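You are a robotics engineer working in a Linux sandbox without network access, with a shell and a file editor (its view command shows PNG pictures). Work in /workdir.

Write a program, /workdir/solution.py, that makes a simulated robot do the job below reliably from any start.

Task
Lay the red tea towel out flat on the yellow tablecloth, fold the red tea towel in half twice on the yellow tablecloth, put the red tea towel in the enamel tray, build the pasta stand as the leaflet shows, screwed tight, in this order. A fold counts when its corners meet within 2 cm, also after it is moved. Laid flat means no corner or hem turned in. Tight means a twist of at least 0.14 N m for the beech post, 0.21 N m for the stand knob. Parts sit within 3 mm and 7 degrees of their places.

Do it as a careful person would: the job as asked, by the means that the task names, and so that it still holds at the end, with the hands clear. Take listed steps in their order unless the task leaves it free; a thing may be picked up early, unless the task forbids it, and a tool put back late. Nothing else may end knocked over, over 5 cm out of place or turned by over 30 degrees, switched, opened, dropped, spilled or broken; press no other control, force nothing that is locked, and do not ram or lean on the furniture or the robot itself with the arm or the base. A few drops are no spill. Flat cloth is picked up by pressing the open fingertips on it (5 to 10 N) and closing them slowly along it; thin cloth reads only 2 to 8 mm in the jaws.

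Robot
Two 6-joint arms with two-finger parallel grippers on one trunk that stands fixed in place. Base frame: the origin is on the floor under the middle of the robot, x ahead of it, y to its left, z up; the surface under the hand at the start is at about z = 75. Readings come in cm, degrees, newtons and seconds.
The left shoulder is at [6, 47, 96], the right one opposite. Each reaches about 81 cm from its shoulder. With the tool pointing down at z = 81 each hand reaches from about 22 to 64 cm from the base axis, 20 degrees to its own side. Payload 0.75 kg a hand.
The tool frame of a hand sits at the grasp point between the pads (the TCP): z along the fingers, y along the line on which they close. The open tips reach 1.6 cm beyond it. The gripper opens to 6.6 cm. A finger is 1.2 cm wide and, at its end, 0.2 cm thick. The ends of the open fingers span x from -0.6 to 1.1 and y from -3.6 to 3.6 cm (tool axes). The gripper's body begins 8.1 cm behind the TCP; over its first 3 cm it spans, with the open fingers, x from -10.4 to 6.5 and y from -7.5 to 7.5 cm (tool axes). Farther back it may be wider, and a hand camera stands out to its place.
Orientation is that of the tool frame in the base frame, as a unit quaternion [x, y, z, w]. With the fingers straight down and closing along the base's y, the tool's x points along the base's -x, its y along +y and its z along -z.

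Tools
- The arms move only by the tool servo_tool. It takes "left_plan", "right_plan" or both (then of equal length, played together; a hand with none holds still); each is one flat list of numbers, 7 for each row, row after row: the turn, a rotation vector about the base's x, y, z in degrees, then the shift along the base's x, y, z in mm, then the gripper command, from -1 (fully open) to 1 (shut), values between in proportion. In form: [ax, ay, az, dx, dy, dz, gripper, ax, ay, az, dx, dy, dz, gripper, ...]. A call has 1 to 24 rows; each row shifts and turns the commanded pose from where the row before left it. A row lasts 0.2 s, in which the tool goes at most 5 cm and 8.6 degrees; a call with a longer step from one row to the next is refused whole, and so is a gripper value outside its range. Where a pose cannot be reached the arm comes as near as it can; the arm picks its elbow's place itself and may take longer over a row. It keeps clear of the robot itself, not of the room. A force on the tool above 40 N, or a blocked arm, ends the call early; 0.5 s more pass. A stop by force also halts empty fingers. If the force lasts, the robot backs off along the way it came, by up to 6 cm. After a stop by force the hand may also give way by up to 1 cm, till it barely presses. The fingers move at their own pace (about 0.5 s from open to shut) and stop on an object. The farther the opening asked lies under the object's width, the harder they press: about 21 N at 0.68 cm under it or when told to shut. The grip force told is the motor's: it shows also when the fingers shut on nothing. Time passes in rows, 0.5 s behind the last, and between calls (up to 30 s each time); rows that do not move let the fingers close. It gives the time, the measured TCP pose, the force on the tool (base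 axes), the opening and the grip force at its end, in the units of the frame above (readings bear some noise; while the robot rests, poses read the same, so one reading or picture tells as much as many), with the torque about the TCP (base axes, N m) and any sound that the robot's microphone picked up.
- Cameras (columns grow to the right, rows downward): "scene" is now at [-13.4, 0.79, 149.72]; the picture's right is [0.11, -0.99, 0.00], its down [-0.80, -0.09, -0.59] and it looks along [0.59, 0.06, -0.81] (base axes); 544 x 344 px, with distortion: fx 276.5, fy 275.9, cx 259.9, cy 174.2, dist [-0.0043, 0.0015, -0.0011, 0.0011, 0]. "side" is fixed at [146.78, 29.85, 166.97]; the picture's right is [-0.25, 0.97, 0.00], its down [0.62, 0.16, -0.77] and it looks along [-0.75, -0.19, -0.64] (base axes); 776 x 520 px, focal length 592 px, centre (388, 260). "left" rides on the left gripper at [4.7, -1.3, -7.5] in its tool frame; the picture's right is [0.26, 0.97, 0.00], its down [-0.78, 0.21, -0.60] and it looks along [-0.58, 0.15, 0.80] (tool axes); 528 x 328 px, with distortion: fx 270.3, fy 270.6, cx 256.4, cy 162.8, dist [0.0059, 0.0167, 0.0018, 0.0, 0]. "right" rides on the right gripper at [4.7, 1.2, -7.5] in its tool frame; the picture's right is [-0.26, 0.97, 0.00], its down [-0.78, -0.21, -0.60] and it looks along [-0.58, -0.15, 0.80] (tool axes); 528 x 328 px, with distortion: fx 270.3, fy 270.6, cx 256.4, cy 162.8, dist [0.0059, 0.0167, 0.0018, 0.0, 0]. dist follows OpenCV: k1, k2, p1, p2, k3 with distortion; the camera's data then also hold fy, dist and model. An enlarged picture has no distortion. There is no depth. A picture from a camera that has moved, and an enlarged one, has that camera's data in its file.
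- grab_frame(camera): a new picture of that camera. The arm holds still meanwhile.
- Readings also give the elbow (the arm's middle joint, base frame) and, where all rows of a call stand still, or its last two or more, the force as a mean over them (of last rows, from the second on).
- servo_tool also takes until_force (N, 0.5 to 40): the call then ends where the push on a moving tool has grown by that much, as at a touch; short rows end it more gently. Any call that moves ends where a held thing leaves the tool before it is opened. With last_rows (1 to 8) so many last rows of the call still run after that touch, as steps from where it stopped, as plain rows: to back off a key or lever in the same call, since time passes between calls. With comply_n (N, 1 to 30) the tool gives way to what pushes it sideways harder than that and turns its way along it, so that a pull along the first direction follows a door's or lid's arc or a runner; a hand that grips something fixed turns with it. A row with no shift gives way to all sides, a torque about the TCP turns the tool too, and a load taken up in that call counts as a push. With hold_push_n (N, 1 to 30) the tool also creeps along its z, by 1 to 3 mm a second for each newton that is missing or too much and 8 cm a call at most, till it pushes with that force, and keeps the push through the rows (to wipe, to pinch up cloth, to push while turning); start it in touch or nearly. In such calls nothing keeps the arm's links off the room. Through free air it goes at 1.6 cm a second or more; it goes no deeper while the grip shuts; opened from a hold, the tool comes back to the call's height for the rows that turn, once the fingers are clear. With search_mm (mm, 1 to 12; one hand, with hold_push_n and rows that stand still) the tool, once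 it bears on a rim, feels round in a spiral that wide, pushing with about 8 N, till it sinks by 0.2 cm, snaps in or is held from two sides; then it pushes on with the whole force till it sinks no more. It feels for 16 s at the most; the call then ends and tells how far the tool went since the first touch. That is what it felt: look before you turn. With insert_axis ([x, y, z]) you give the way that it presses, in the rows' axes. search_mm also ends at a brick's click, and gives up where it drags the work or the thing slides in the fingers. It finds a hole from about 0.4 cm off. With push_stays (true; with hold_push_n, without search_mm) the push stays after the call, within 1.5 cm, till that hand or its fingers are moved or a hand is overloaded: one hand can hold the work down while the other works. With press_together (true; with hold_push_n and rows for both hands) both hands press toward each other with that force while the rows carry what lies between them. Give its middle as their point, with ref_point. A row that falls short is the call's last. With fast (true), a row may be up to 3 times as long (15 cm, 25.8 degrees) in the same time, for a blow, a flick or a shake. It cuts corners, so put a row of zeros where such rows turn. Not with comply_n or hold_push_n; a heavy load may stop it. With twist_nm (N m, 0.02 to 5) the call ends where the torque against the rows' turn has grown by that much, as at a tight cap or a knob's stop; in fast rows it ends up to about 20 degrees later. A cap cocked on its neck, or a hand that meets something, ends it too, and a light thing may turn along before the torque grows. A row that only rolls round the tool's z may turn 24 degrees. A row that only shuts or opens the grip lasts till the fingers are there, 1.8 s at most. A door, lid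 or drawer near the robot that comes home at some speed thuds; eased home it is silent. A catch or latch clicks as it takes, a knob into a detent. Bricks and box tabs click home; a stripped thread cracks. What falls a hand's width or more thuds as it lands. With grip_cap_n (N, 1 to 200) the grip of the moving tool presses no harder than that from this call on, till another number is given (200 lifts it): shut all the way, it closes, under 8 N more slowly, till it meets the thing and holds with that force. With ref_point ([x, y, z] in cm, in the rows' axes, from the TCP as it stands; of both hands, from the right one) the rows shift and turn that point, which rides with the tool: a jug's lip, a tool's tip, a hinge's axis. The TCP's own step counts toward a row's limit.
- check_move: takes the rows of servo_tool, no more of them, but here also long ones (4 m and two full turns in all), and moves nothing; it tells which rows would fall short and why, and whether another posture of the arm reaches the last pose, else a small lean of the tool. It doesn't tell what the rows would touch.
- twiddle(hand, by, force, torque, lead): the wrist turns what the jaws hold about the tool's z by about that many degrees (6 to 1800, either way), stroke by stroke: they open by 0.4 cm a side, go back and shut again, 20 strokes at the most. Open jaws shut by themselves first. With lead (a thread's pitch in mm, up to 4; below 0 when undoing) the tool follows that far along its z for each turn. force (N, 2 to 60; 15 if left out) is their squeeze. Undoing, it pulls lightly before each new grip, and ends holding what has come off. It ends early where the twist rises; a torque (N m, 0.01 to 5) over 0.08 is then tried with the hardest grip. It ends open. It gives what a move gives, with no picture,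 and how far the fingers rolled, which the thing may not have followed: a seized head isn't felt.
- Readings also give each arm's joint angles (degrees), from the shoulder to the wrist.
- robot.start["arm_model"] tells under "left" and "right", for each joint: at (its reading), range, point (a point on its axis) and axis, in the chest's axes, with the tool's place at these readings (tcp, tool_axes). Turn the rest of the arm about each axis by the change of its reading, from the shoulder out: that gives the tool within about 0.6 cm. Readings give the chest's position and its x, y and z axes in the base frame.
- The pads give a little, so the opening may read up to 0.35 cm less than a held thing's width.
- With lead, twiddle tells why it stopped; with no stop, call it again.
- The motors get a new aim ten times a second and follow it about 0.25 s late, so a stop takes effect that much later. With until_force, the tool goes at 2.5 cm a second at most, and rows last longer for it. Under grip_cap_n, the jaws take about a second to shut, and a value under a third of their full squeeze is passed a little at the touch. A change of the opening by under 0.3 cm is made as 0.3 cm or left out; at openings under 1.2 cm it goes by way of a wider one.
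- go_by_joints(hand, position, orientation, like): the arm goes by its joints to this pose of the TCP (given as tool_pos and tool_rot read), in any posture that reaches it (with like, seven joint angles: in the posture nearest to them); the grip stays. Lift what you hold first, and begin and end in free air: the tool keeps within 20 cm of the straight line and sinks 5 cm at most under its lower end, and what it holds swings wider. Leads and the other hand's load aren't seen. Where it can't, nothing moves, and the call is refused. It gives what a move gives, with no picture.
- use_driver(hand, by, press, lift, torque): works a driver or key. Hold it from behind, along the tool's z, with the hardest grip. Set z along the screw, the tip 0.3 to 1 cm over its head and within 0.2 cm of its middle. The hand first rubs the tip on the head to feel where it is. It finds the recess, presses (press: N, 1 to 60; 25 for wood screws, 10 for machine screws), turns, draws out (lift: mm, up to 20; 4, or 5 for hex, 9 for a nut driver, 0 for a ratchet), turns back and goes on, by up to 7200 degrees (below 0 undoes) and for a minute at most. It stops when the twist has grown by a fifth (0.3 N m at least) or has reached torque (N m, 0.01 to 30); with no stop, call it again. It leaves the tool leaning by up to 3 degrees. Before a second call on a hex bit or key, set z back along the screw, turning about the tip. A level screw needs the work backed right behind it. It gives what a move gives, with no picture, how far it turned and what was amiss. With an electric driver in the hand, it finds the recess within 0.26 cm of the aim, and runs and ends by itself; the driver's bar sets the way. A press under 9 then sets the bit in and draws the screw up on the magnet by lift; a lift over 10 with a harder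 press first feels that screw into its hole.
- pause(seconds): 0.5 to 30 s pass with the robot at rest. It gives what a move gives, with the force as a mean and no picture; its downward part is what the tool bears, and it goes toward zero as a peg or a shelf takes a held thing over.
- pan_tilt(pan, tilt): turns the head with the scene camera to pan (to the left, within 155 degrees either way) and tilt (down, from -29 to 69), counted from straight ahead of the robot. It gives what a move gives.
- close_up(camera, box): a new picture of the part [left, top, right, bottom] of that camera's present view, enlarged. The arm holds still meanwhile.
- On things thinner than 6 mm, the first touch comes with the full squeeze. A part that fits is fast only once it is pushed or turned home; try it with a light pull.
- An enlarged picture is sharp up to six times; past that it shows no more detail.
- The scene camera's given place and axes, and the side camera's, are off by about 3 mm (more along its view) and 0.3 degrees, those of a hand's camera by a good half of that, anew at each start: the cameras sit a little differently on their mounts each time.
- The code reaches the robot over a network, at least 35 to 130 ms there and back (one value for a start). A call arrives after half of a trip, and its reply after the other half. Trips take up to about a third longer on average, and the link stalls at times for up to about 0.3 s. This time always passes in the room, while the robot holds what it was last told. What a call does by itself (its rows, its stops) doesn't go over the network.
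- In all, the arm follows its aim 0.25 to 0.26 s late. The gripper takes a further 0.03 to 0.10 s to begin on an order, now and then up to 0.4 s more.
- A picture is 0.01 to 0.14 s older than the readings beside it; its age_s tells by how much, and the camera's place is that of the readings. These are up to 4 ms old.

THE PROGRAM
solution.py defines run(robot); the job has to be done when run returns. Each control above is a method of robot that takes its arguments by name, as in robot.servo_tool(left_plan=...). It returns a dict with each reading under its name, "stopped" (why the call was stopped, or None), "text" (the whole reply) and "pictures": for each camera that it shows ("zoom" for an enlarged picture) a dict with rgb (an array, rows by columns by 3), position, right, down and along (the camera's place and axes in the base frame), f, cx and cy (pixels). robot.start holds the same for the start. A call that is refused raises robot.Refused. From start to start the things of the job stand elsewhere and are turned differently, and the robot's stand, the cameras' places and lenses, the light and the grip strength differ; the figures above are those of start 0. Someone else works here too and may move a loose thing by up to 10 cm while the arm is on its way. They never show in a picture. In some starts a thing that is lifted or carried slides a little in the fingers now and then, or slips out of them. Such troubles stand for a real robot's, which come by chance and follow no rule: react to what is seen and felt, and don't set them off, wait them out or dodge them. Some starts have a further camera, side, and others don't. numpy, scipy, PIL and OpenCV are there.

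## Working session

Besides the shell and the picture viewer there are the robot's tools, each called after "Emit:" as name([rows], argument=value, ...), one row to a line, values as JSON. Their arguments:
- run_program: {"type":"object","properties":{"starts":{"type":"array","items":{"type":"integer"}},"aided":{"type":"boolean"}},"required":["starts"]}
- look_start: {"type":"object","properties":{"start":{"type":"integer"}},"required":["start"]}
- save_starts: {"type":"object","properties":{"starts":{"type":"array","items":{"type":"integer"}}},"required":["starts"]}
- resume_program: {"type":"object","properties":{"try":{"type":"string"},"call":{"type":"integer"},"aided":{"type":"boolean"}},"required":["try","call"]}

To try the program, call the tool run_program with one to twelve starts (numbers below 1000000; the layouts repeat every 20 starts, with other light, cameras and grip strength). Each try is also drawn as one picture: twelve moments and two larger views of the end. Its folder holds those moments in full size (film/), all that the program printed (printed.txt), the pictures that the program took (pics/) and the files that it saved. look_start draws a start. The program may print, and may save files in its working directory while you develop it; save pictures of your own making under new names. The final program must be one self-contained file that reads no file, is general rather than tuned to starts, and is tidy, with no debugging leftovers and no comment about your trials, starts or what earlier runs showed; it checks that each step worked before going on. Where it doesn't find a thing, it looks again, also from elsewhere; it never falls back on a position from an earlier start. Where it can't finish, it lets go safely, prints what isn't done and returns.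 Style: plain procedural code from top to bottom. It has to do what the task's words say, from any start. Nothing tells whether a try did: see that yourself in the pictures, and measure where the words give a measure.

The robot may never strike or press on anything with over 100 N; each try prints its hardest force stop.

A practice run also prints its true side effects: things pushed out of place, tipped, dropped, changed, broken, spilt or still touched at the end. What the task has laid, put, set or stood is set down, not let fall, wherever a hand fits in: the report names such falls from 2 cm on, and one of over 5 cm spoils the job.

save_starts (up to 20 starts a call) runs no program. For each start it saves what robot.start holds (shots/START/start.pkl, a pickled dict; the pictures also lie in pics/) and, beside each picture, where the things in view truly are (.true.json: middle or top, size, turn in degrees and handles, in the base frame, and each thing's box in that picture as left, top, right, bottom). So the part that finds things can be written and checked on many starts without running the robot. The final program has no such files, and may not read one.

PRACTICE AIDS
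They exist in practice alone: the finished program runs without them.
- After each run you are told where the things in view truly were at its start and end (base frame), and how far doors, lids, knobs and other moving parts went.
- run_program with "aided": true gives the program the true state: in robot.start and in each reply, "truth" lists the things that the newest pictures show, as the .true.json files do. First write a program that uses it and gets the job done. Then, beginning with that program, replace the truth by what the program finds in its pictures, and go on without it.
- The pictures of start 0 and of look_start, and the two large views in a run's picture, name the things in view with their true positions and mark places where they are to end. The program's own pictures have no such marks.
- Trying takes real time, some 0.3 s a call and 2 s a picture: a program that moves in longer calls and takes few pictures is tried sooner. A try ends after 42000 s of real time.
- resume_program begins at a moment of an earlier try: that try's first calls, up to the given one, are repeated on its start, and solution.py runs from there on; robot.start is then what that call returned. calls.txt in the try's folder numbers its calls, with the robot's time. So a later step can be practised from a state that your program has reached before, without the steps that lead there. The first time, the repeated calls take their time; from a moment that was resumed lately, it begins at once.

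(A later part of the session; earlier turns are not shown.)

```bash
cd /workdir && cat src/vision.py src/parts.py
```

```text
# ---------------------------------------------------------------- pictures

def prepared(picture):
    pic = dict(picture)
    pic["eye"] = np.array(pic["position"], float)
    pic["axes"] = Rotation.from_matrix(np.array([pic["right"], pic["down"], pic["along"]], float).T).as_matrix()
    pic["size"] = vec(*pic["rgb"].shape[1::-1])
    return pic


def project(pic, points):
    """Pixel places (whole numbers are pixel middles) of points in the base frame."""
    c = (np.asarray(points, float) - pic["eye"]) @ pic["axes"]
    depth = np.maximum(c[..., 2], 0.5)
    x, y = c[..., 0] / depth, c[..., 1] / depth
    if pic.get("dist") is not None:
        k1, k2, p1, p2, k3 = pic["dist"]
        r2 = np.minimum(x * x + y * y, 4)
        s = 1 + r2 * (k1 + r2 * (k2 + r2 * k3))
        x, y = x * s + 2 * p1 * x * y + p2 * (r2 + 2 * x * x), y * s + p1 * (r2 + 2 * y * y) + 2 * p2 * x * y
    return np.stack([pic["cx"] - 0.5 + pic["f"] * x, pic["cy"] - 0.5 + pic.get("fy", pic["f"]) * y], -1)


def rays(pic, pixels):
    pixels = np.asarray(pixels, float)
    K = np.array([[pic["f"], 0, pic["cx"] - 0.5], [0, pic.get("fy", pic["f"]), pic["cy"] - 0.5], [0, 0, 1]])
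    dist = np.array(pic["dist"], float) if pic.get("dist") is not None else None
    xy = cv2.undistortPoints(pixels.reshape(-1, 1, 2), K, dist).reshape(pixels.shape)
    return unit(np.concatenate([xy, np.ones_like(xy[..., :1])], -1) @ pic["axes"].T)


def on_level(pic, pixels, z):
    """Where the lines of sight through pixels meet the height z."""
    d = rays(pic, pixels)
    return pic["eye"] + d * ((z - pic["eye"][2]) / d[..., 2:])


def sample(image, pixels):
    shape = pixels.shape[:-1]
    flat = pixels.reshape(shape[0], -1, 2).astype(np.float32)
    out = cv2.remap(image, flat[..., 0], flat[..., 1], cv2.INTER_LINEAR, borderMode=cv2.BORDER_REPLICATE)
    return out.reshape(shape + image.shape[2:])


def inside(pic, pixels, margin=0):
    return ((pixels >= margin) & (pixels <= pic["size"] - 1 - margin)).all(-1)


# ---------------------------------------------------------------- shapes and their edges

def across(axis):
    """Two unit vectors at right angles to axis and to each other."""
    u = unit(np.cross(axis, np.eye(3)[np.argmin(abs(axis))]))
    return u, np.cross(axis, u)


def drum(a, b, radius, rims=(1, 1), sides=True):
    """A cylinder from a to b; rims tells which of its ends show as edges."""
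    a, b = np.array(a, float), np.array(b, float)
    axis = unit(b - a)
    u, v = across(axis)
    angles = np.arange(16) * np.pi / 8
    normals = np.vstack([np.outer(np.cos(angles), u) + np.outer(np.sin(angles), v), axis, -axis])
    offsets = normals @ a + np.r_[np.full(16, radius * 0.97), norm(b - a), 0]
    return dict(circles=[(c, axis, radius) for c, shown in zip((a, b), rims) if shown],
                tubes=[(a, b, radius)] if sides else [], hull=(normals, offsets))


def ring(centre, axis, radius):
    return dict(circles=[(np.array(centre, float), np.array(axis, float), radius)])


def octagon(radius, low, high):
    """An upright eight-sided block; radius goes to the middle of its faces."""
    corners = np.array([heading(22.5 + 45 * k) for k in range(8)]) * radius / np.cos(np.pi / 8)
    lines = [(corners[k] + z * UP, corners[k - 1] + z * UP) for k in range(8) for z in (low, high)]
    lines += [(c + low * UP, c + high * UP) for c in corners]
    normals = np.array([heading(45 * k) for k in range(8)] + [UP, -UP])
    return dict(lines=lines, hull=(normals, np.r_[np.full(8, radius), high, -low]))


def block(corners):
    """The convex body round the corners; it only hides things."""
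    faces = np.unique(ConvexHull(corners).equations.round(6), axis=0)
    return dict(hull=(faces[:, :3], -faces[:, 3]))


def placed(shapes, p, R):
    """The shapes turned by R and shifted by p."""
    out = []
    for s in shapes:
        t = dict(circles=[(R @ c + p, R @ n, r) for c, n, r in s.get("circles", ())],
                 tubes=[(R @ a + p, R @ b + p, r) for a, b, r in s.get("tubes", ())],
                 lines=[(R @ a + p, R @ b + p) for a, b in s.get("lines", ())])
        if "hull" in s:
            normals = s["hull"][0] @ R.T
            t["hull"] = normals, s["hull"][1] + normals @ p
        out.append(t)
    return out


def hidden(points, eye, shapes):
    """Which points have one of the shapes between them and the eye."""
    out = np.zeros(len(points), bool)
    for s in shapes:
        if "hull" in s:
            normals, offsets = s["hull"]
            room = offsets - 0.015 - points @ normals.T
            speed = (eye - points) @ normals.T
            t = room / np.where(abs(speed) < 1e-9, 1e-9, speed)
            enter = np.where(speed < 0, t, 0).max(1).clip(0)
            leave = np.where(speed >= 0, t, 1).min(1).clip(None, 1)
            out |= enter < leave
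    return out


def edges(pic, shapes, covers=(), spacing=5):
    """Points on the visible edges of shapes, their pixels, and the edges' normals in the picture."""
    eye, points, ways = pic["eye"], [np.zeros((0, 3))], [np.zeros((0, 3))]

    def count(length, at):
        return int(np.clip(length * pic["f"] / max(norm(at - eye), 3) / spacing, 4, 120))

    for s in shapes:
        lines = list(s.get("lines", ()))
        for a, b, r in s.get("tubes", ()):
            axis = unit(b - a)
            toward = eye - a - axis * ((eye - a) @ axis)
            c = min(r / (norm(toward) + 1e-9), 1)
            for side in (-1, 1):
                offset = r * (c * unit(toward) + side * np.sqrt(1 - c * c) * np.cross(axis, unit(toward)))
                lines.append((a + offset, b + offset))
        for a, b in lines:
            n = count(norm(b - a), (a + b) / 2)
            points.append(a + np.outer((np.arange(n) + 0.5) / n, b - a))
            ways.append(np.tile(unit(b - a), (n, 1)))
        for c, axis, r in s.get("circles", ()):
            u, v = across(axis)
            angles = np.linspace(0, 2 * np.pi, max(16, count(6.3 * r, c)), endpoint=False)
            points.append(c + r * (np.outer(np.cos(angles), u) + np.outer(np.sin(angles), v)))
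            ways.append(np.outer(-np.sin(angles), u) + np.outer(np.cos(angles), v))
    points, ways = np.vstack(points), np.vstack(ways)
    pixels = project(pic, points)
    keep = inside(pic, pixels, 3) & ~hidden(points, eye, [*shapes, *covers, *pic.get("covers", ())])
    points, ways, pixels = points[keep], ways[keep], pixels[keep]
    along = unit(project(pic, points + 0.01 * ways) - pixels)
    return points, pixels, along[:, ::-1] * (1, -1)


def slopes(pic, blur=1.2):
    """The picture's colour gradients, in a scale that weighs dark and bright parts alike."""
    if ("slopes", blur) not in pic:
        rgb = np.sqrt(pic["rgb"].astype(np.float32) + 8)
        grey = rgb.mean(-1)
        layers = cv2.GaussianBlur(np.dstack([grey, 1.5 * (rgb[..., 0] - rgb[..., 1]), 1.2 * (rgb[..., 1] - rgb[..., 2])]), (0, 0), blur)
        pic["slopes", blur] = [cv2.Sobel(layers, cv2.CV_32F, *d, scale=blur / 8) for d in ((1, 0), (0, 1))]
    return pic["slopes", blur]


def edge_strength(pic, pixels, normals, blur=1.2):
    """How clearly an edge with the given normal runs through each pixel, from 0 to 1."""
    gx, gy = (sample(g, pixels) for g in slopes(pic, blur))
    nx, ny = normals[..., :1], normals[..., 1:]
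    through = np.linalg.norm(gx * nx + gy * ny, axis=-1)
    aside = np.linalg.norm(gy * nx - gx * ny, axis=-1)
    strength = np.maximum(through - 1.2 * aside, 0)
    return strength / (strength + 0.22), through


def best_shift(pic, pixels, normals, reach):
    """The shift of up to reach pixels that lays most of the given edge points on edges."""
    step = max(1.5, reach / 14)
    blur = max(1.2, round(step * 0.7))
    line = np.arange(-reach, reach + 0.1, step)
    shifts = np.stack(np.meshgrid(line, line), -1).reshape(-1, 2)
    every = slice(None, None, len(pixels) // 200 + 1)
    score = edge_strength(pic, shifts[:, None] + pixels[every], normals[None, every], blur)[0].mean(1)
    return shifts[np.argmax(score * (1 - 0.1 * (shifts ** 2).sum(1) / reach ** 2))], step


def fit(pics, shapes, p, R, loose, reach, covers=(), frame=LEVEL):
    """Moves the shapes from the pose p, R onto the edges in the pictures.

    loose gives how far off the pose may be along (cm) and about (degrees) the axes of frame, and
    reach how far to search (cm). Returns the pose, the share of the outline that was found, and how
    firmly the edges hold each of the six ways to move.
    """
    loose = np.array(loose, float) + 1e-4
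    p0, R0, x = np.array(p, float), R, np.zeros(6)
    reaches = [reach * pic["f"] / norm(p0 - pic["eye"]) for pic in pics]
    share, widths = 0.0, None
    for turn in range(10):
        p, R = p0 + frame @ x[:3], rot(frame @ x[3:]) @ R0
        now = placed(shapes, p, R)
        rows, gaps, weights, found = [], [], [], []
        for k, pic in enumerate(pics):
            points, pixels, normals = edges(pic, now, covers)
            if len(points) < 8:
                continue
            moves = [np.tile(a, (len(points), 1)) for a in frame.T] + [np.radians(np.cross(a, points - p)) for a in frame.T]
            rows.append(np.stack([((project(pic, points + 0.01 * m) - pixels) * normals).sum(1) * 100 for m in moves], 1))
            if turn == 0:
                shift, step = best_shift(pic, pixels, normals, max(reaches[k], 3))
                widths = max(widths or 0, 3 * step, min(reaches[k] / 3, 14))
                gaps.append(normals @ shift)
                weights.append(np.ones(len(points)))
                continue
            width = max(widths * 0.7 ** (turn - 1), 2.0)
            offsets = np.arange(-np.ceil(2 * width), np.ceil(2 * width) + 0.1, 0.5)
            strength, slope = edge_strength(pic, pixels[:, None] + offsets[:, None] * normals[:, None], normals[:, None])
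            peak = (slope >= np.roll(slope, 1, 1)) & (slope >= np.roll(slope, -1, 1))
            peak[:, [0, -1]] = False
            best = np.argmax(peak * strength * np.exp(-0.5 * (offsets / width) ** 2), 1)
            each = np.arange(len(points))
            a, b, c = (slope[each, np.clip(best + d, 0, len(offsets) - 1)] for d in (-1, 0, 1))
            gap = offsets[best] + 0.25 * np.clip((a - c) / (a - 2 * b + c - 1e-9), -1, 1)
            weight = (peak * strength)[each, best]
            gaps.append(gap)
            weights.append(weight ** 2 / (1 + (2 * gap / width) ** 2))
            found.append((weight > 0.25) & (abs(gap) < 2))
        if not rows:
            return p0, R0, 0.0, np.zeros((6, 6))
        A, gaps, weights = np.vstack(rows), np.concatenate(gaps), np.concatenate(weights) * 0.5
        prior, firmness = 1 / loose ** 2, A.T @ (A * weights[:, None])
        x += np.linalg.solve(firmness + np.diag(prior), A.T @ (weights * gaps) - prior * x)
        share = float(np.concatenate(found).mean()) if found else 0.0
    return p0 + frame @ x[:3], rot(frame @ x[3:]) @ R0, share, firmness


# ---------------------------------------------------------------- the hands as the cameras see them

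def finger_edges(opening):
    lines = []
    for side in (-1, 1):
        near, far, root, outer, back = (vec(x, side * (opening / 2 + y), z) for x, y, z in (
            (0.84, 0, 1.6), (-0.13, 0, 1.6), (-1.76, 0.45, -3), (0.84, 0.17, 1.6), (1.41, 1.4, -1.2)))
        lines += [(near + 0.15 * (far - near), far + 0.15 * (near - far)),
                  (far + 0.06 * (root - far), root), (outer + 0.06 * (back - outer), back)]
    return [dict(lines=lines)]


def finger_bodies(opening):
    bodies = []
    for side in (-1, 1):
        for corners in ([(0.95, -0.08, 1.72), (-0.25, -0.08, 1.72), (0.95, 0.3, 1.72), (-0.25, 0.3, 1.72), (2.2, 0.1, -3),
                         (1.9, 2.4, -3), (-1.9, 0.35, -3), (-1.9, 2.4, -3), (-3.0, 0.6, -6.2), (-3.0, 3, -6.2), (0, 0.6, -6.2)],
                        [(x, y, z) for y in (0.45, 2.6) for x, z in ((1.6, -2.5), (2.6, -3.8), (2.9, -4.6), (2.7, -5.6), (1.6, -7), (-1, -7))]):
            bodies.append(block([(x, side * (opening / 2 + y), z) for x, y, z in corners]))
    return bodies


def box_corners(xs, ys, zs):
    return [(x, y, z) for x in xs for y in ys for z in zs]


def hand_bodies(hand):
    """What of a hand and its forearm may hide things from another camera."""
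    p, R = pose(hand)
    elbow = vec(*S["reply"][hand + "_elbow"])
    bodies = finger_bodies(S["opening"][hand]) + [
        block(box_corners((-3, 3), (-7.7, 7.7), (-10, -7))), block(box_corners((-3.5, 3.5), (-3.5, 3.5), (-23, -9))),
        block(box_corners((-10.8, -3), (-2.6, 2.6), (-14, -7.5))), block(box_corners((3, 6.6), (-2.6, 2.6), (-10, -6.8)))]
    arm = [drum(p - 20 * R[:, 2], elbow, 4, (0, 0), False), drum(elbow, shoulder(hand), 4, (0, 0), False)]
    return placed(bodies, p, R) + arm


def mount_cameras(start):
    """Where each hand camera sits on its tool: as it is told, and as it is, judged by the fingers that it shows."""
    for hand in HANDS:
        pic = prepared(start["pictures"][hand])
        p, R, _ = forward(hand, S["q"][hand])
        told = R.T @ (pic["eye"] - p), R.T @ pic["axes"]
        S["mount"][hand] = dict(told=told, eye=told[0], axes=told[1], tries=[])
        S["lens"][hand] = pic
    S["lens"]["scene"] = prepared(start["pictures"]["scene"])


def check_mount(hand, pic):
    """Corrects the camera's place on the tool by where the open fingers lie in its picture."""
    mount = S["mount"][hand]
    view = dict(pic, eye=mount["told"][0], axes=mount["axes"], covers=())
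    off, _, share, _ = fit([view], finger_edges(S["opening"][hand]), ORIGIN, LEVEL, (0.3, 0.3, 0.3, 0, 0, 0), 0.7)
    if share > 0.75:
        mount["tries"].append(mount["told"][0] - off)
        mount["eye"] = np.median(mount["tries"], 0)


def aimed(camera, picture):
    """A picture with its camera where that really is, and with the hands that may hide things in it."""
    pic = prepared(picture)
    if camera == "scene":
        pic["covers"] = hand_bodies("left") + hand_bodies("right")
        return pic
    mount = S["mount"][camera]
    R = pic["axes"] @ mount["told"][1].T
    pic["q"] = inverse(camera, pic["eye"] - R @ mount["told"][0], R, S["q"][camera], forward)[0]
    pic["hand"], pic["opening"], pic["others"] = camera, S["opening"][camera], hand_bodies(other(camera))
    return mounted(pic)


def mounted(pic):
    """Sets a hand camera's picture where the arm model puts that camera."""
    mount, (p, R, _) = S["mount"][pic["hand"]], actual(pic["hand"], pic["q"])
    pic["eye"], pic["axes"] = p + R @ mount["eye"], R @ mount["axes"]
    pic["covers"] = placed(finger_bodies(pic["opening"]), p, R) + pic["others"]
    return pic


def other(hand):
    return HANDS[1 - HANDS.index(hand)]


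def whole_view(camera):
    """The camera's whole view as it stands now, without taking a picture."""
    if camera == "scene":
        return S["lens"]["scene"]
    p, R = pose(camera)
    return dict(S["lens"][camera], eye=p + R @ S["mount"][camera]["eye"], axes=R @ S["mount"][camera]["axes"])


def look(camera, points=None, margin=1.0):
    """A new picture; with points, enlarged to show them and margin cm round them."""
    if points is not None:
        view, points = whole_view(camera), np.atleast_2d(points)
        pixels = project(view, points)
        room = margin * view["f"] / norm(points.mean(0) - view["eye"])
        low, high = np.maximum(pixels.min(0) - room, 0), np.minimum(pixels.max(0) + room, view["size"])
        share = max(((high - low) / view["size"]).max(), 1 / 6)
        if share < 0.85:
            size = share * view["size"]
            corner = np.clip((low + high - size) / 2, 0, view["size"] - size)
            box = [int(v) for v in np.r_[corner, corner + size].round()]
            return aimed(camera, call("close_up", camera=camera, box=box)["pictures"]["zoom"])
    return aimed(camera, call("grab_frame", camera=camera)["pictures"][camera])


def point_head(pan, tilt):
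    call("pan_tilt", pan=pan, tilt=tilt)
    S["lens"]["scene"] = prepared(call("grab_frame", camera="scene")["pictures"]["scene"])


def viewpoint(hand, target, yaw, lean, distance, slant=22):
    """The tool pose from which the hand camera has target at that distance, clear of the fingers."""
    R = tool(yaw, lean)
    eye = S["mount"][hand]["eye"]
    way = unit(vec(-np.tan(np.radians(slant)), -eye[1] / 9, 1))
    return target - R @ (eye + distance * way), R


def park(*hands, height=TABLE + 20):
    """Takes hands up and out of the scene camera's way."""
    sides = {hand: np.sign(shoulder(hand)[1]) for hand in hands or HANDS}
    travel({hand: (shoulder(hand) + vec(25, 8 * side, 9), tool(15 * side)) for hand, side in sides.items()}, height)


# ---------------------------------------------------------------- the parts of the stand

def stack(*pieces):
    """Cylinders on the z axis, each as (from, to, radius, rims)."""
    return [drum(low * UP, high * UP, radius, rims) for low, high, radius, rims in pieces]


# Each part has its own z along its axis, and its origin at its lower end (a rod: in its middle).
SHAPES = dict(
    foot=stack((0.05, 1.9, 6.5, (1, 1)), (2.0, 3.35, 0.4, (1, 0))),
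    hub=[octagon(2.78, 0, 2.2), ring(2.2 * UP, UP, 0.64)] + [ring(2.78 * heading(45 * k) + 1.1 * UP, heading(45 * k), 0.53) for k in range(8)],
    washer=stack((0, 0.4, 1.3, (1, 1))) + [ring(0.4 * UP, UP, 0.35)],
    knob=stack((0, 1.3, 0.95, (1, 0)), (1.7, 2.55, 1.48, (1, 1))),
    post=stack((0, 19.85, 1.1, (1, 1)), (19.85, 22.0, 0.6, (0, 1)), (22.0, 23.65, 0.3, (0, 1))),
    rod=stack((-7.1, 7.1, 0.5, (1, 1))))
LYING = ("post", "rod")
BEYOND = dict(post=stack((-4, -0.3, 1.1, (0, 0)), (20.3, 24, 1.1, (0, 0))),  # where the sides of a long part must have ended
              rod=stack((-10.5, -7.6, 0.5, (0, 0)), (7.6, 10.5, 0.5, (0, 0))))
SPOTS = dict(  # points on each part whose colour tells it from other things
    foot=[4 * heading(45 * k) + 2 * UP for k in range(8)], hub=[1.7 * heading(45 * k) + 2.2 * UP for k in range(8)],
    washer=[0.85 * heading(45 * k) + 0.4 * UP for k in range(8)], knob=[0.9 * heading(45 * k) + 2.3 * UP for k in range(8)],
    post=[z * UP for z in range(2, 18, 2)], rod=[z * UP for z in np.linspace(-6, 6, 8)])
CLEAR = dict(foot=0.62, hub=0.38, washer=0.72, knob=0.68, post=0.66, rod=0.72)  # the share of its outline that a part has to show
USUAL = dict(foot=0.9, hub=0.9, washer=1.7, knob=0.9, post=2.7, rod=2.1)  # height of the origin over the table as the kit is laid out


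def lying(yaw):
    """The axes of a part that lies level and points toward yaw."""
    return rot(yaw * UP) @ rot((0, 90, 0))


def extent(kind, p, R):
    """Points that span the part."""
    return np.array([c + r * side * a for s in placed(SHAPES[kind], p, R) for c, n, r in s["circles"] for a in across(n) for side in (-1, 1)])


def top_view(pic, z, cell, area):
    """The picture laid on the level z: its rows run along x and its columns along y. Also the places and which of them it shows."""
    x, y = np.meshgrid(np.arange(*area[0], cell), np.arange(*area[1], cell), indexing="ij")
    points = np.dstack([x, y, np.full_like(x, z)])
    pixels = project(pic, points)
    return sample(pic["rgb"], pixels), points, inside(pic, pixels, 1)


def seen_area(pic, z):
    corners = on_level(pic, np.array([(0, 0), (1, 0), (0, 1), (1, 1)]) * pic["size"], z)
    return [(max(corners[:, k].min(), low), min(corners[:, k].max(), high)) for k, (low, high) in enumerate(((15, 80), (-50, 78)))]


def candidates(pic, kind, count):
    """The poses of a part whose outlines fit the picture's edges best."""
    z, cell = TABLE + USUAL[kind], dict(post=0.25, foot=0.25, rod=0.17).get(kind, 0.14)
    level = z + SPOTS[kind][0][2] * (kind not in LYING)
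    rgb, points, shown = top_view(pic, level, cell, seen_area(pic, level))
    gx, gy = slopes(dict(rgb=rgb), 1.3)
    field = ((gy + 1j * gx) ** 2).sum(-1) * shown
    field /= abs(field) + 0.04
    middle = at_height(points[shown].mean(0), z)
    poses = dict(post=[lying(a) for a in range(0, 360, 3)], rod=[lying(a) for a in range(0, 180, 3)],
                 hub=[rot(a * UP) for a in (0, 15, 30)]).get(kind, [LEVEL])
    size = [cv2.getOptimalDFTSize(n + 180) for n in field.shape]
    spectrum, best, which = fft.fft2(field.astype(np.complex64), size), np.zeros(field.shape), np.zeros(field.shape, int)
    for k, R in enumerate(poses):
        pattern, total = np.zeros(size, np.complex64), None
        for shapes, weight in ((SHAPES[kind], 1), (BEYOND.get(kind, ()), -1)):
            _, pixels, normals = edges(dict(pic, covers=()), placed(shapes, middle, R), spacing=1.5)
            if len(pixels):
                at, total = on_level(pic, pixels, level), total or len(pixels)
                along = unit(on_level(pic, pixels + normals[:, ::-1] * (0.1, -0.1), level) - at)
                cells = tuple(np.round((at - middle)[:, :2] / cell).astype(int).T)
                np.add.at(pattern, cells, -weight * (along[:, 0] + 1j * along[:, 1]) ** 2 / total)
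        score = fft.ifft2(spectrum * fft.fft2(pattern).conj()).real[:field.shape[0], :field.shape[1]]
        which[score > best] = k
        best = np.maximum(best, score)
    found = []
    rows, columns = np.nonzero((best == cv2.dilate(best, np.ones((9, 9)))) & (best > 0.15))
    for k in np.argsort(-best[rows, columns])[:400]:
        p, R = at_height(points[rows[k], columns[k]], z), poses[which[rows[k], columns[k]]]
        if len(found) < count and not any(overlap(kind, (p, R), f) for f in found) and right_colour(pic, kind, p, R):
            found.append((p, R, best[rows[k], columns[k]]))
    return [f for f in found if inside(pic, project(pic, extent(kind, *f[:2]))).all()]


def overlap(kind, a, b):
    gap = a[0] - b[0]
    if kind in LYING:
        return abs(gap @ a[1][:, 2]) < 12 and norm(np.cross(gap, a[1][:, 2])) < 1.6 or norm(gap) < 2
    return norm(gap) < 2


def colour(pic, kind, p, R):
    """Of the points on a part: brightness, and green and blue as shares of red."""
    pixels = project(pic, p + np.array(SPOTS[kind]) @ R.T)
    r, g, b = sample(pic["rgb"], pixels[:, None])[:, 0].T + 5.0
    return r, g / r, b / r


def right_colour(pic, kind, p, R):
    bright, green, blue = (np.median(c) for c in colour(pic, kind, p, R))
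    if kind == "knob":
        return np.sort(colour(pic, kind, p, R)[1])[-3] < 0.7 and blue > 0.6 * green
    if kind in LYING:
        return bright > 110 and 0.66 < green < 1.02 and blue < 0.93 * green
    if kind == "foot":
        return bright > 120 and blue > 0.75
    hole = project(pic, p + np.array([0.15 * heading(90 * k) * k / 2 + SPOTS[kind][0][2] * UP for k in range(5)]) @ R.T)
    return green > 0.6 and sample(pic["rgb"], hole[:, None])[..., 0].min() < 0.62 * bright


def refine(pics, kind, p, R, reach=0.5, sink=0.0, covers=()):
    """The pose of a part that stands or lies level, from pictures, and the share of its outline found."""
    spin = dict(hub=10, post=4, rod=5).get(kind, 0)
    return fit(pics, SHAPES[kind], p, R, (1, 1, sink, 0, 0, spin), reach, covers)[:3]


def search(pics, kind, count=1, taken=()):
    """Finds up to count parts of a kind in pictures of the scene camera, and checks each in a close-up."""
    hopes = sorted((c for pic in pics for c in candidates(pic, kind, count + len(taken) + 4)), key=lambda c: -c[2])
    found, tried, views = [], list(taken), []
    for p, R, _ in hopes:
        if len(found) == count or len(tried) > len(taken) + count + 3 or any(overlap(kind, (p, R), t) for t in tried):
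            continue
        tried.append((p, R))
        points = extent(kind, p, R)
        view = next((v for v in views if inside(v, project(v, points), 8).all()), None) or look("scene", points, 3)
        views.append(view)
        p, R, share = refine([view], kind, p, R)
        if share > CLEAR[kind] and right_colour(view, kind, p, R):
            found.append((p, R))
    return found


def known_shapes(but=None):
    return [s for name, (p, R) in S["parts"].items() if name != but for s in placed(SHAPES[kind_of(name)], p, R)]


def kind_of(name):
    return name.split()[0]


# ---------------------------------------------------------------- finding the arms' errors

def sight(pic, reach):
    """Notes where the known parts put the camera of a hand's picture."""
    centre = np.mean([p for p, _ in S["parts"].values()], 0)
    shapes, tries = placed(known_shapes(), -centre, LEVEL), []
    for roll in (0, -2.5, 2.5, -5, 5)[:5 if reach > 1.5 else 1]:
        tries.append(fit([pic], shapes, centre, rot(roll * pic["axes"][:, 2]), (1, 1, 1, 4, 4, 4), reach))
    p, R, share, firmness = fit([pic], shapes, *max(tries, key=lambda t: t[2])[:2], (2, 2, 2, 6, 6, 6), 0.2)
    values, vectors = np.linalg.eigh(firmness)
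    weight = vectors * np.sqrt(1 / (1 / np.maximum(values, 1e-6) + 0.06 ** 2))
    pic["sight"] = (R.T @ (pic["eye"] - p) + centre, R.T @ pic["axes"], centre, weight) if share > 0.5 else None
    return share


def solve_errors(hand):
    """The errors of an arm that explain best where its camera was seen to be."""
    mount = S["mount"][hand]
    likely = vec(0.7, 1, 1, 2, 2, 2, 0.6, 0.6, 0.6, 0.4, 0.4, 0.6, 0.6, 0.6)

    def misfit(errors):
        out = [errors / likely]
        for pic in S["sights"][hand]:
            if pic["sight"]:
                eye, axes, centre, weight = pic["sight"]
                p, R, _ = actual(hand, pic["q"], errors)
                turn = R @ mount["axes"] @ axes.T
                out.append(np.r_[turn @ (centre - eye) + p + R @ mount["eye"] - centre, rotvec(turn)] @ weight)
        return np.concatenate(out)

    result = least_squares(misfit, S["errors"][hand], loss="soft_l1", f_scale=2)
    S["errors"][hand] = result.x
    return result.fun[14:]


def calibrate(hand, views):
    """Looks at the known parts from several postures and works out the arm's errors."""
    centre = np.mean([p for p, _ in S["parts"].values()], 0)
    for dx, dy, yaw, lean, distance in views:
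        p, R = viewpoint(hand, centre + vec(dx, dy, 0), yaw, lean, distance)
        p = drawn_in(hand, p, R)
        if posture(hand, p, R) is not None:
            travel({hand: (p, R)}, step=4.0)
            pic = look(hand)
            check_mount(hand, pic)
            sure = sum(bool(old["sight"]) for old in S["sights"][hand]) > 1
            sight(mounted(pic), 1.2 if sure else 2.5)
            S["sights"][hand].append(pic)
            solve_errors(hand)
    for pic in S["sights"][hand]:
        sight(mounted(pic), 0.6)
    return solve_errors(hand)


def table_views():
    """Pictures of the scene camera that cover the whole work area."""
    return [look("scene", box_corners((22, 70), ys, (TABLE,))) for ys in ((-44, 16), (6, 66))]


def survey():
    """Finds all parts of the stand."""
    park()
    point_head(8, 50)
    views, S["parts"] = table_views(), {}
    for kind in SHAPES:
        for k, found in enumerate(search(views, kind, 8 if kind == "rod" else 1)):
            S["parts"][f"rod {k}" if kind == "rod" else kind] = found


VIEWS = dict(right=((3, 0, 0, 0, 25), (3, 2, 95, 0, 25), (3, 10, 50, 30, 30), (0, -6, -35, 10, 22), (5, -2, 130, 0, 23), (5, 0, -60, -10, 27), (0, 10, 75, 40, 28)),
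             left=((3, 10, -50, 0, 24), (3, 10, -120, 5, 26), (0, 8, -80, 30, 34), (3, 13, 5, 0, 25), (3, 10, -40, 30, 30), (3, 14, -90, 0, 27), (3, 14, -165, 0, 25)))
```

```bash
cd /workdir && cat src/cloth.py src/towel.py src/dev.py src/x.py
```

```text
# ---------------------------------------------------------------- seeing the towel

AREA, CELL = ((16, 80), (-2, 70)), 0.2
TOWEL = (37.5, 27.1)
TRAY, RIM = (24.6, 19.1), 2.9


def disc(radius):
    n = 2 * int(round(radius / CELL)) + 1
    return cv2.getStructuringElement(cv2.MORPH_ELLIPSE, (n, n))


def cells(points):
    """Rows and columns in a map of the area."""
    return (np.asarray(points)[..., :2] - vec(AREA[0][0], AREA[1][0])) / CELL


def places(cells, z=TABLE):
    xy = np.asarray(cells) * CELL + vec(AREA[0][0], AREA[1][0])
    return np.concatenate([xy, np.full_like(xy[..., :1], z)], -1)


def largest(mask):
    """The outline of the largest patch of a map, as rows and columns."""
    outlines = cv2.findContours(mask.astype(np.uint8), cv2.RETR_EXTERNAL, cv2.CHAIN_APPROX_NONE)[0]
    return max(outlines, key=cv2.contourArea)[:, 0, ::-1] if outlines else np.zeros((0, 2), int)


def filled(outline, like):
    return cv2.fillPoly(np.zeros(like.shape[:2], np.uint8), [np.round(outline[:, ::-1]).astype(np.int32)], 1) > 0


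def tints(rgb, shown):
    """How much redder, bluer and lighter than the tablecloth each place is."""
    r, g, b = np.log(cv2.GaussianBlur(rgb.astype(np.float32) + 6, (0, 0), 0.7)).transpose(2, 0, 1)
    yellow = shown & (r - g < 0.35) & (g - b > 0.2) & (r > 4.7)
    return [c - np.median(c[yellow if yellow.any() else shown]) for c in (r - g, b - g, r)]


def table_map(pic, z=TABLE + 0.2):
    """Maps of where the picture shows the towel and the bare tablecloth."""
    rgb, _, shown = top_view(pic, z, CELL, AREA)
    redder, bluer, lighter = tints(rgb, shown)
    red = shown & (redder > 0.3) & (bluer > 0.12) & (lighter > -1.1)
    checks = largest(cv2.morphologyEx(red.astype(np.uint8), cv2.MORPH_CLOSE, disc(1.3)))
    towel = np.zeros_like(red)
    if len(checks) > 40:
        core = filled(checks, red)
        near = cv2.dilate(core.astype(np.uint8), disc(1.0)) > 0
        usual = np.median(bluer[core])
        pale = (bluer > 0.55 * usual) & (bluer < usual + 0.09) & (lighter > -0.33)
        towel = filled(largest(cv2.morphologyEx((core | near & pale).astype(np.uint8), cv2.MORPH_OPEN, disc(0.2))), red)
    bare = shown & (abs(redder) < 0.2) & (bluer < 0.13 + 0.25 * np.minimum(lighter, 0))
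    return dict(towel=towel, bare=bare, shown=shown, rgb=rgb, tints=(redder, bluer, lighter))


def four_corners(outline):
    """The four points of an outline that span the most of it, counter-clockwise from above."""
    hull = outline[ConvexHull(outline).vertices].astype(float)
    gap = hull[None] - hull[:, None]
    side = gap[:, :, None, 0] * gap[:, None, :, 1] - gap[:, :, None, 1] * gap[:, None, :, 0]
    a, c = np.unravel_index(np.argmax(side.max(2) - side.min(2)), side.shape[:2])
    return hull[[a, side[a, c].argmin(), c, side[a, c].argmax()]]


def tray_in(pic):
    """The middle of the tray and the way its length points, from its blue rim; or None."""
    m = table_map(pic, TABLE + RIM)
    redder, bluer, lighter = m["tints"]
    white = (m["shown"] & (bluer > 0.2) & (redder < 0.02) & (lighter > -0.45) & ~m["towel"]).astype(np.uint8)
    outline = largest(cv2.morphologyEx(white, cv2.MORPH_OPEN, disc(1.5)))
    if len(outline) < 200:
        return None
    dish = filled(outline[ConvexHull(outline).vertices], white)
    blue = np.clip(bluer - redder - np.median((bluer - redder)[dish]), 0, 0.2)
    box = cv2.boxPoints(cv2.minAreaRect(outline.astype(np.float32)))
    way = bearing(max(box[1] - box[0], box[2] - box[1], key=norm))
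    best = at_height(places(box.mean(0)), TABLE), wrap(way, 180)
    for step in (0.5, 0.15):
        line = np.arange(-6, 7) * step
        tries = [(best[0] + vec(x, y, 0), best[1] + 2 * a) for x in line for y in line for a in line[::2]]
        scores = sample(cv2.GaussianBlur(blue, (0, 0), 0.8 * step / CELL), cells([border(*t, TRAY, 2) for t in tries])[..., ::-1]).mean(1)
        best = tries[np.argmax(scores)]
    return best if scores.max() > 0.03 else None


def rectangle(middle, yaw, size):
    """Corners counter-clockwise from the near right one."""
    return middle + np.array([a * size[0] * heading(yaw) + b * size[1] * heading(yaw + 90) for a, b in ((-1, -1), (1, -1), (1, 1), (-1, 1))]) / 2


def border(middle, yaw, size, gap=0.0):
    """Points along the sides of a rectangle, but not within gap of its corners."""
    corners = rectangle(middle, yaw, size)
    ends = [(a + gap * unit(b - a), b - gap * unit(b - a)) for a, b in zip(corners, np.roll(corners, -1, 0))]
    return np.vstack([np.linspace(a, b, 14) for a, b in ends])


# ---------------------------------------------------------------- handling the towel

FINGERTIP = vec(0.35, 0, TIP)
GAPE, BITE = 5.0, 5.1  # how wide a pinch begins, and how far from the edge it then holds the cloth
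INSET = BITE - GAPE / 2


def fingertips(hand, point, height, yaw):
    """The tool pose with the fingertips at that height over point, closing across yaw; the fingers lean only as far as the reach asks."""
    point = at_height(point, TABLE + height)
    out = bearing(point - shoulder(hand))
    toward = out + wrap(yaw - out, 180) * (height < 1)
    for lean in range(0, 84, 2):
        R = rot(lean * heading(toward - 90)) @ tool(yaw)
        if norm(point - R @ (FINGERTIP + 20 * UP) - shoulder(hand)) < REACH - 1:
            break
    return point - R @ FINGERTIP, R


def tips(hand):
    p, R = pose(hand)
    return p + R @ FINGERTIP


def hover(goals, opening):
    """Brings the fingertips to just above the cloth, {hand: the pose 0.7 cm over it}."""
    goals = {hand: (p - 0.7 * at_height(R[:, 2], 0), R) for hand, (p, R) in goals.items()}
    travel({hand: (p + 4 * UP, R) for hand, (p, R) in goals.items()}, TABLE + 8, opening=opening)
    reach(goals, 0.5, 2.0)


def bear(plans, push, **options):
    """Plays rows, {hand: rows}, while the fingertips keep up a push on the cloth."""
    stopped = call("servo_tool", **{hand + "_plan": rows for hand, rows in plans.items()}, hold_push_n=push, insert_axis=[0, 0, -1], **options)["stopped"]
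    hs('bear')
    for hand in plans:
        pushed(hand, -UP)
    return not stopped


def press(slopes, push):
    """Presses the open fingertips on the cloth, and turns each hand till its closing line has its slope, {hand: degrees}."""
    for k in range(4):
        lines = {hand: pose(hand)[1][:, 1] for hand in slopes}
        turns = {hand: turn_onto(y, unit(at_height(y, 0)) + np.radians(slopes[hand]) * UP) for hand, y in lines.items()}
        if k and all(norm(rotvec(turns[hand])) < 0.4 and S["force"][hand][2] > 0.7 * push for hand in slopes):
            break
        bear({hand: row((ORIGIN, LEVEL), (ORIGIN, turn), S["grip"][hand]) + still([S["grip"][hand]] * (2 if k else 4))
              for hand, turn in turns.items()}, push, push_stays=True)


def close_along(drifts, push):
    """Shuts the pressed fingers slowly; each hand goes along by its drift for each cm that they shut."""
    for _ in range(3):
        start = max(S["opening"][hand] for hand in drifts)
        openings = [start, *np.arange(start - 0.55, 1.2, -0.55), 0]
        if bear({hand: sum((row((ORIGIN, LEVEL), ((a - max(b, 0.6)) * drift, LEVEL), b) for a, b in zip(openings, openings[1:])), []) + still([0])
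                 for hand, drift in drifts.items()}, push):
            break
    S["grip"].update(dict.fromkeys(drifts, 0))
    return min(S["opening"][hand] for hand in drifts) > 0.08


def gather(edges, layers=1, bite=5.4, gap=0.9):
    """Takes the cloth by its edge, {hand: (point, the way inward)}: one finger pins it, and the other sweeps the edge up to that."""
    goals, slopes = {}, {}
    for hand, (point, inward) in edges.items():
        out = bearing(point - shoulder(hand)) + 50 * (hand == "left")
        goals[hand] = fingertips(hand, point + (bite - gap) / 2 * inward, 0.7, out + wrap(bearing(inward) + 90 - out, 180))
        slopes[hand] = (0.8 * layers - 0.3) * np.sign(goals[hand][1][:, 1] @ inward)
    hover(goals, bite + gap)
    press(slopes, 7)
    return close_along({hand: inward / 2 for hand, (_, inward) in edges.items()}, 7)


def stroke(p, by):
    """The left hand presses its shut fingertips on the cloth at p and slides the top layer along."""
    hover({"left": fingertips("left", p, 0.7, bearing(p - shoulder("left")))}, 0)
    bear({"left": still([0] * 6)}, 5, push_stays=True)
    move("left", pose("left")[0] + at_height(by, 0), step=0.5, hold_push_n=5, insert_axis=[0, 0, -1])
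    hs('stroked')
    pushed("left", -UP)
    rise(["left"], TABLE + 5, rest=0)


def let_go(*hands, width=GAPE):
    S["grip"].update({hand: width for hand in hands})
    call("servo_tool", **{hand + "_plan": still([width]) for hand in hands})


def aside(*hands):
    """Takes hands just out of the scene camera's view of the towel."""
    spots = dict(left=(vec(25, 13, -3), tool(25)), right=(vec(20, 35, -3), tool(70)))
    travel({hand: (shoulder(hand) + spots[hand][0], spots[hand][1]) for hand in hands}, TABLE + 9, 4.7)


def see_towel(z=TABLE + 0.2):
    pic = look("scene", box_corners((21, 66), (8, 62), (TABLE,)))
    m = table_map(pic, z)
    m["outline"], m["pic"] = largest(m["towel"]), pic
    m["corners"] = places(four_corners(m["outline"]))
    return m


def matched(corners, goal):
    """The corners in the order in which they lie nearest to those of goal."""
    return min((np.roll(corners, k, 0) for k in range(4)), key=lambda c: ((c - goal) ** 2).sum())


def inward_at(corners, k):
    return unit(unit(corners[k - 1] - corners[k]) + unit(corners[k - 3] - corners[k]))


def move_tray(tray, goal):
    """Slides the tray by its outer wall."""
    (p0, R0), (p1, R1) = ((at_height(c + heading(yaw + 90) * TRAY[1] / 2, TABLE + RIM + 0.2), tool(yaw)) for c, yaw in (tray, goal))
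    travel({"left": (p0 + 4 * UP, R0)}, TABLE + 10, opening=4)
    reach({"left": (p0, R0)}, step=1.5)
    grip("left", 0)
    reach({"left": (p1 + 0.2 * UP, R1)}, step=1.2)
    let_go("left")


def drag(p, across, path, turn=0.0):
    """The left hand pinches the cloth at p, closing along across, and takes its fingertips along path: (point, height), ..."""
    out = bearing(p - shoulder("left"))
    yaw = out + wrap(bearing(across) + 90 - out, 180)
    held = pinch({"left": (p, yaw)})
    hs('drag')
    if held:
        held = carry({"left": [fingertips("left", *spot, yaw + turn * k / len(path)) for k, spot in enumerate([(p, 1.5), *path])]})
    hs('end')
    let_go("left")
    return held


def pull_corner(corners, goal, k):
    """Draws a corner of the towel out to its place."""
    now, then = inward_at(corners, k), inward_at(goal, k)
    return drag(corners[k] + INSET * now, now, [(goal[k] + (BITE - 0.5) * then, 2.5)], wrap(bearing(then) - bearing(now)))


def both(steps, step=2.5, **options):
    """Both hands carry the towel; each step gives (point, height, yaw) for the right and the left fingertips."""
    return carry({hand: [fingertips(hand, *s[k]) for s in steps] for k, hand in enumerate(("right", "left"))}, step, **options)


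import pickle, base64, zlib, traceback, time
np.set_printoptions(precision=2, suppress=True, linewidth=200)
T0 = time.time()
def log(*a):
    with open('log.txt', 'a') as f:
        print(f"[{S.get('reply', {}).get('time_s', 0):.0f}#{S.get('calls', 0)} {time.time()-T0:.0f}]", *[round(x, 2) if isinstance(x, float) else x for x in a], file=f)
def lean_copy(x):
    if isinstance(x, dict):
        return {k: lean_copy(v) for k, v in x.items() if k not in ('robot', 'pictures', 'truth') and not isinstance(k, tuple) and not (k == 'rgb' and 'eye' in x)}
    if isinstance(x, list): return [lean_copy(v) for v in x]
    return x
def checkpoint(name):
    pickle.dump(lean_copy(S), open(f'cp_{name}.pkl', 'wb')); log('checkpoint', name)
def dump(name, x):
    pickle.dump(x, open(name + '.pkl', 'wb'))
def call(name, **args):
    r = note(getattr(S["robot"], name)(**args))
    S['calls'] = S.get('calls', 0) + 1
    if 'truth' in r: S['truth'] = r['truth']
    if r.get('stopped'): log('  stopped:', name, str(r['stopped'])[:150])
    return r
def truth(name=None):
    t = S['truth']; t = t['things'] if isinstance(t, dict) else t
    return t if name is None else next((o for o in t if name in o['name']), None)
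def resume(robot):
    if not STATE: return False
    S.clear(); S.update(pickle.loads(zlib.decompress(base64.b64decode(STATE)))); S['robot'] = robot
    return True
def keep(name, pic):
    dump(f"pic_{S['calls']:04d}_{name}", {k: v for k, v in pic.items() if not isinstance(k, tuple)})
    return pic
def begin(robot, hands=HANDS):
    if resume(robot): return
    setup(robot); mount_cameras(robot.start); survey()
    log({k: v[0] for k, v in S['parts'].items()})
    for hand in hands:
        r = calibrate(hand, VIEWS[hand]); log(hand, len(r) // 6, S['errors'][hand], float(np.sqrt((r ** 2).mean())))
        park(hand)
    checkpoint('cal')
OFF = vec(0.4, 0.25, 0)
def tc():
    t = truth('tea towel'); c = np.array(t['own_corners'])[[1, 2, 3, 0]] + OFF
    return c
def tw(name, side=False, **a):
    m = see_towel(**a); keep(name, m['pic'])
    t = truth('tea towel'); log(name, t and (tc().round(1).ravel(), t['lies_open'], t['top_z']), 'seen', m['corners'][:, :2].ravel().round(1), m['towel'].sum() * CELL ** 2)
    if side: sv(name)
    return m
def sv(name):
    if 'side' in S['robot'].start.get('pictures', {'side': 1}) or 1:
        try: dump(f"pic_{S['calls']+1:04d}_{name}_s", call('close_up', camera='side', box=[330, 130, 690, 371])['pictures']['zoom']['rgb'])
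        except Exception as e: log(e)
def hs(name=''):
    log('   ', name, *[f"{h} {tips(h).round(1)} t{np.degrees(pose(h)[1][2, 1]):.2f} o{S['opening'][h]} F{S['force'][h].round(1)}" for h in HANDS])
def fresh(robot):
    old = pickle.loads(zlib.decompress(base64.b64decode(STATE)))
    setup(robot); mount_cameras(robot.start)
    for k in ('errors', 'mount', 'parts'): S[k] = old[k]
    follow(lines({'left': [(shoulder('left') + vec(27, 12, 3), tool(20))], 'right': [(shoulder('right') + vec(22, 33, 3), tool(50))]}, 4.5)); point_head(8, 50)
def again(robot, calls):
    # resume at any call: calibration from the stored state, readings from robot.start
    resume(robot); note(robot.start); S['calls'] = calls
    for h in HANDS:
        S['slack'][h] = np.zeros(6); S['grip'][h] = 0 if S['opening'][h] < 1.5 else S['opening'][h]
```

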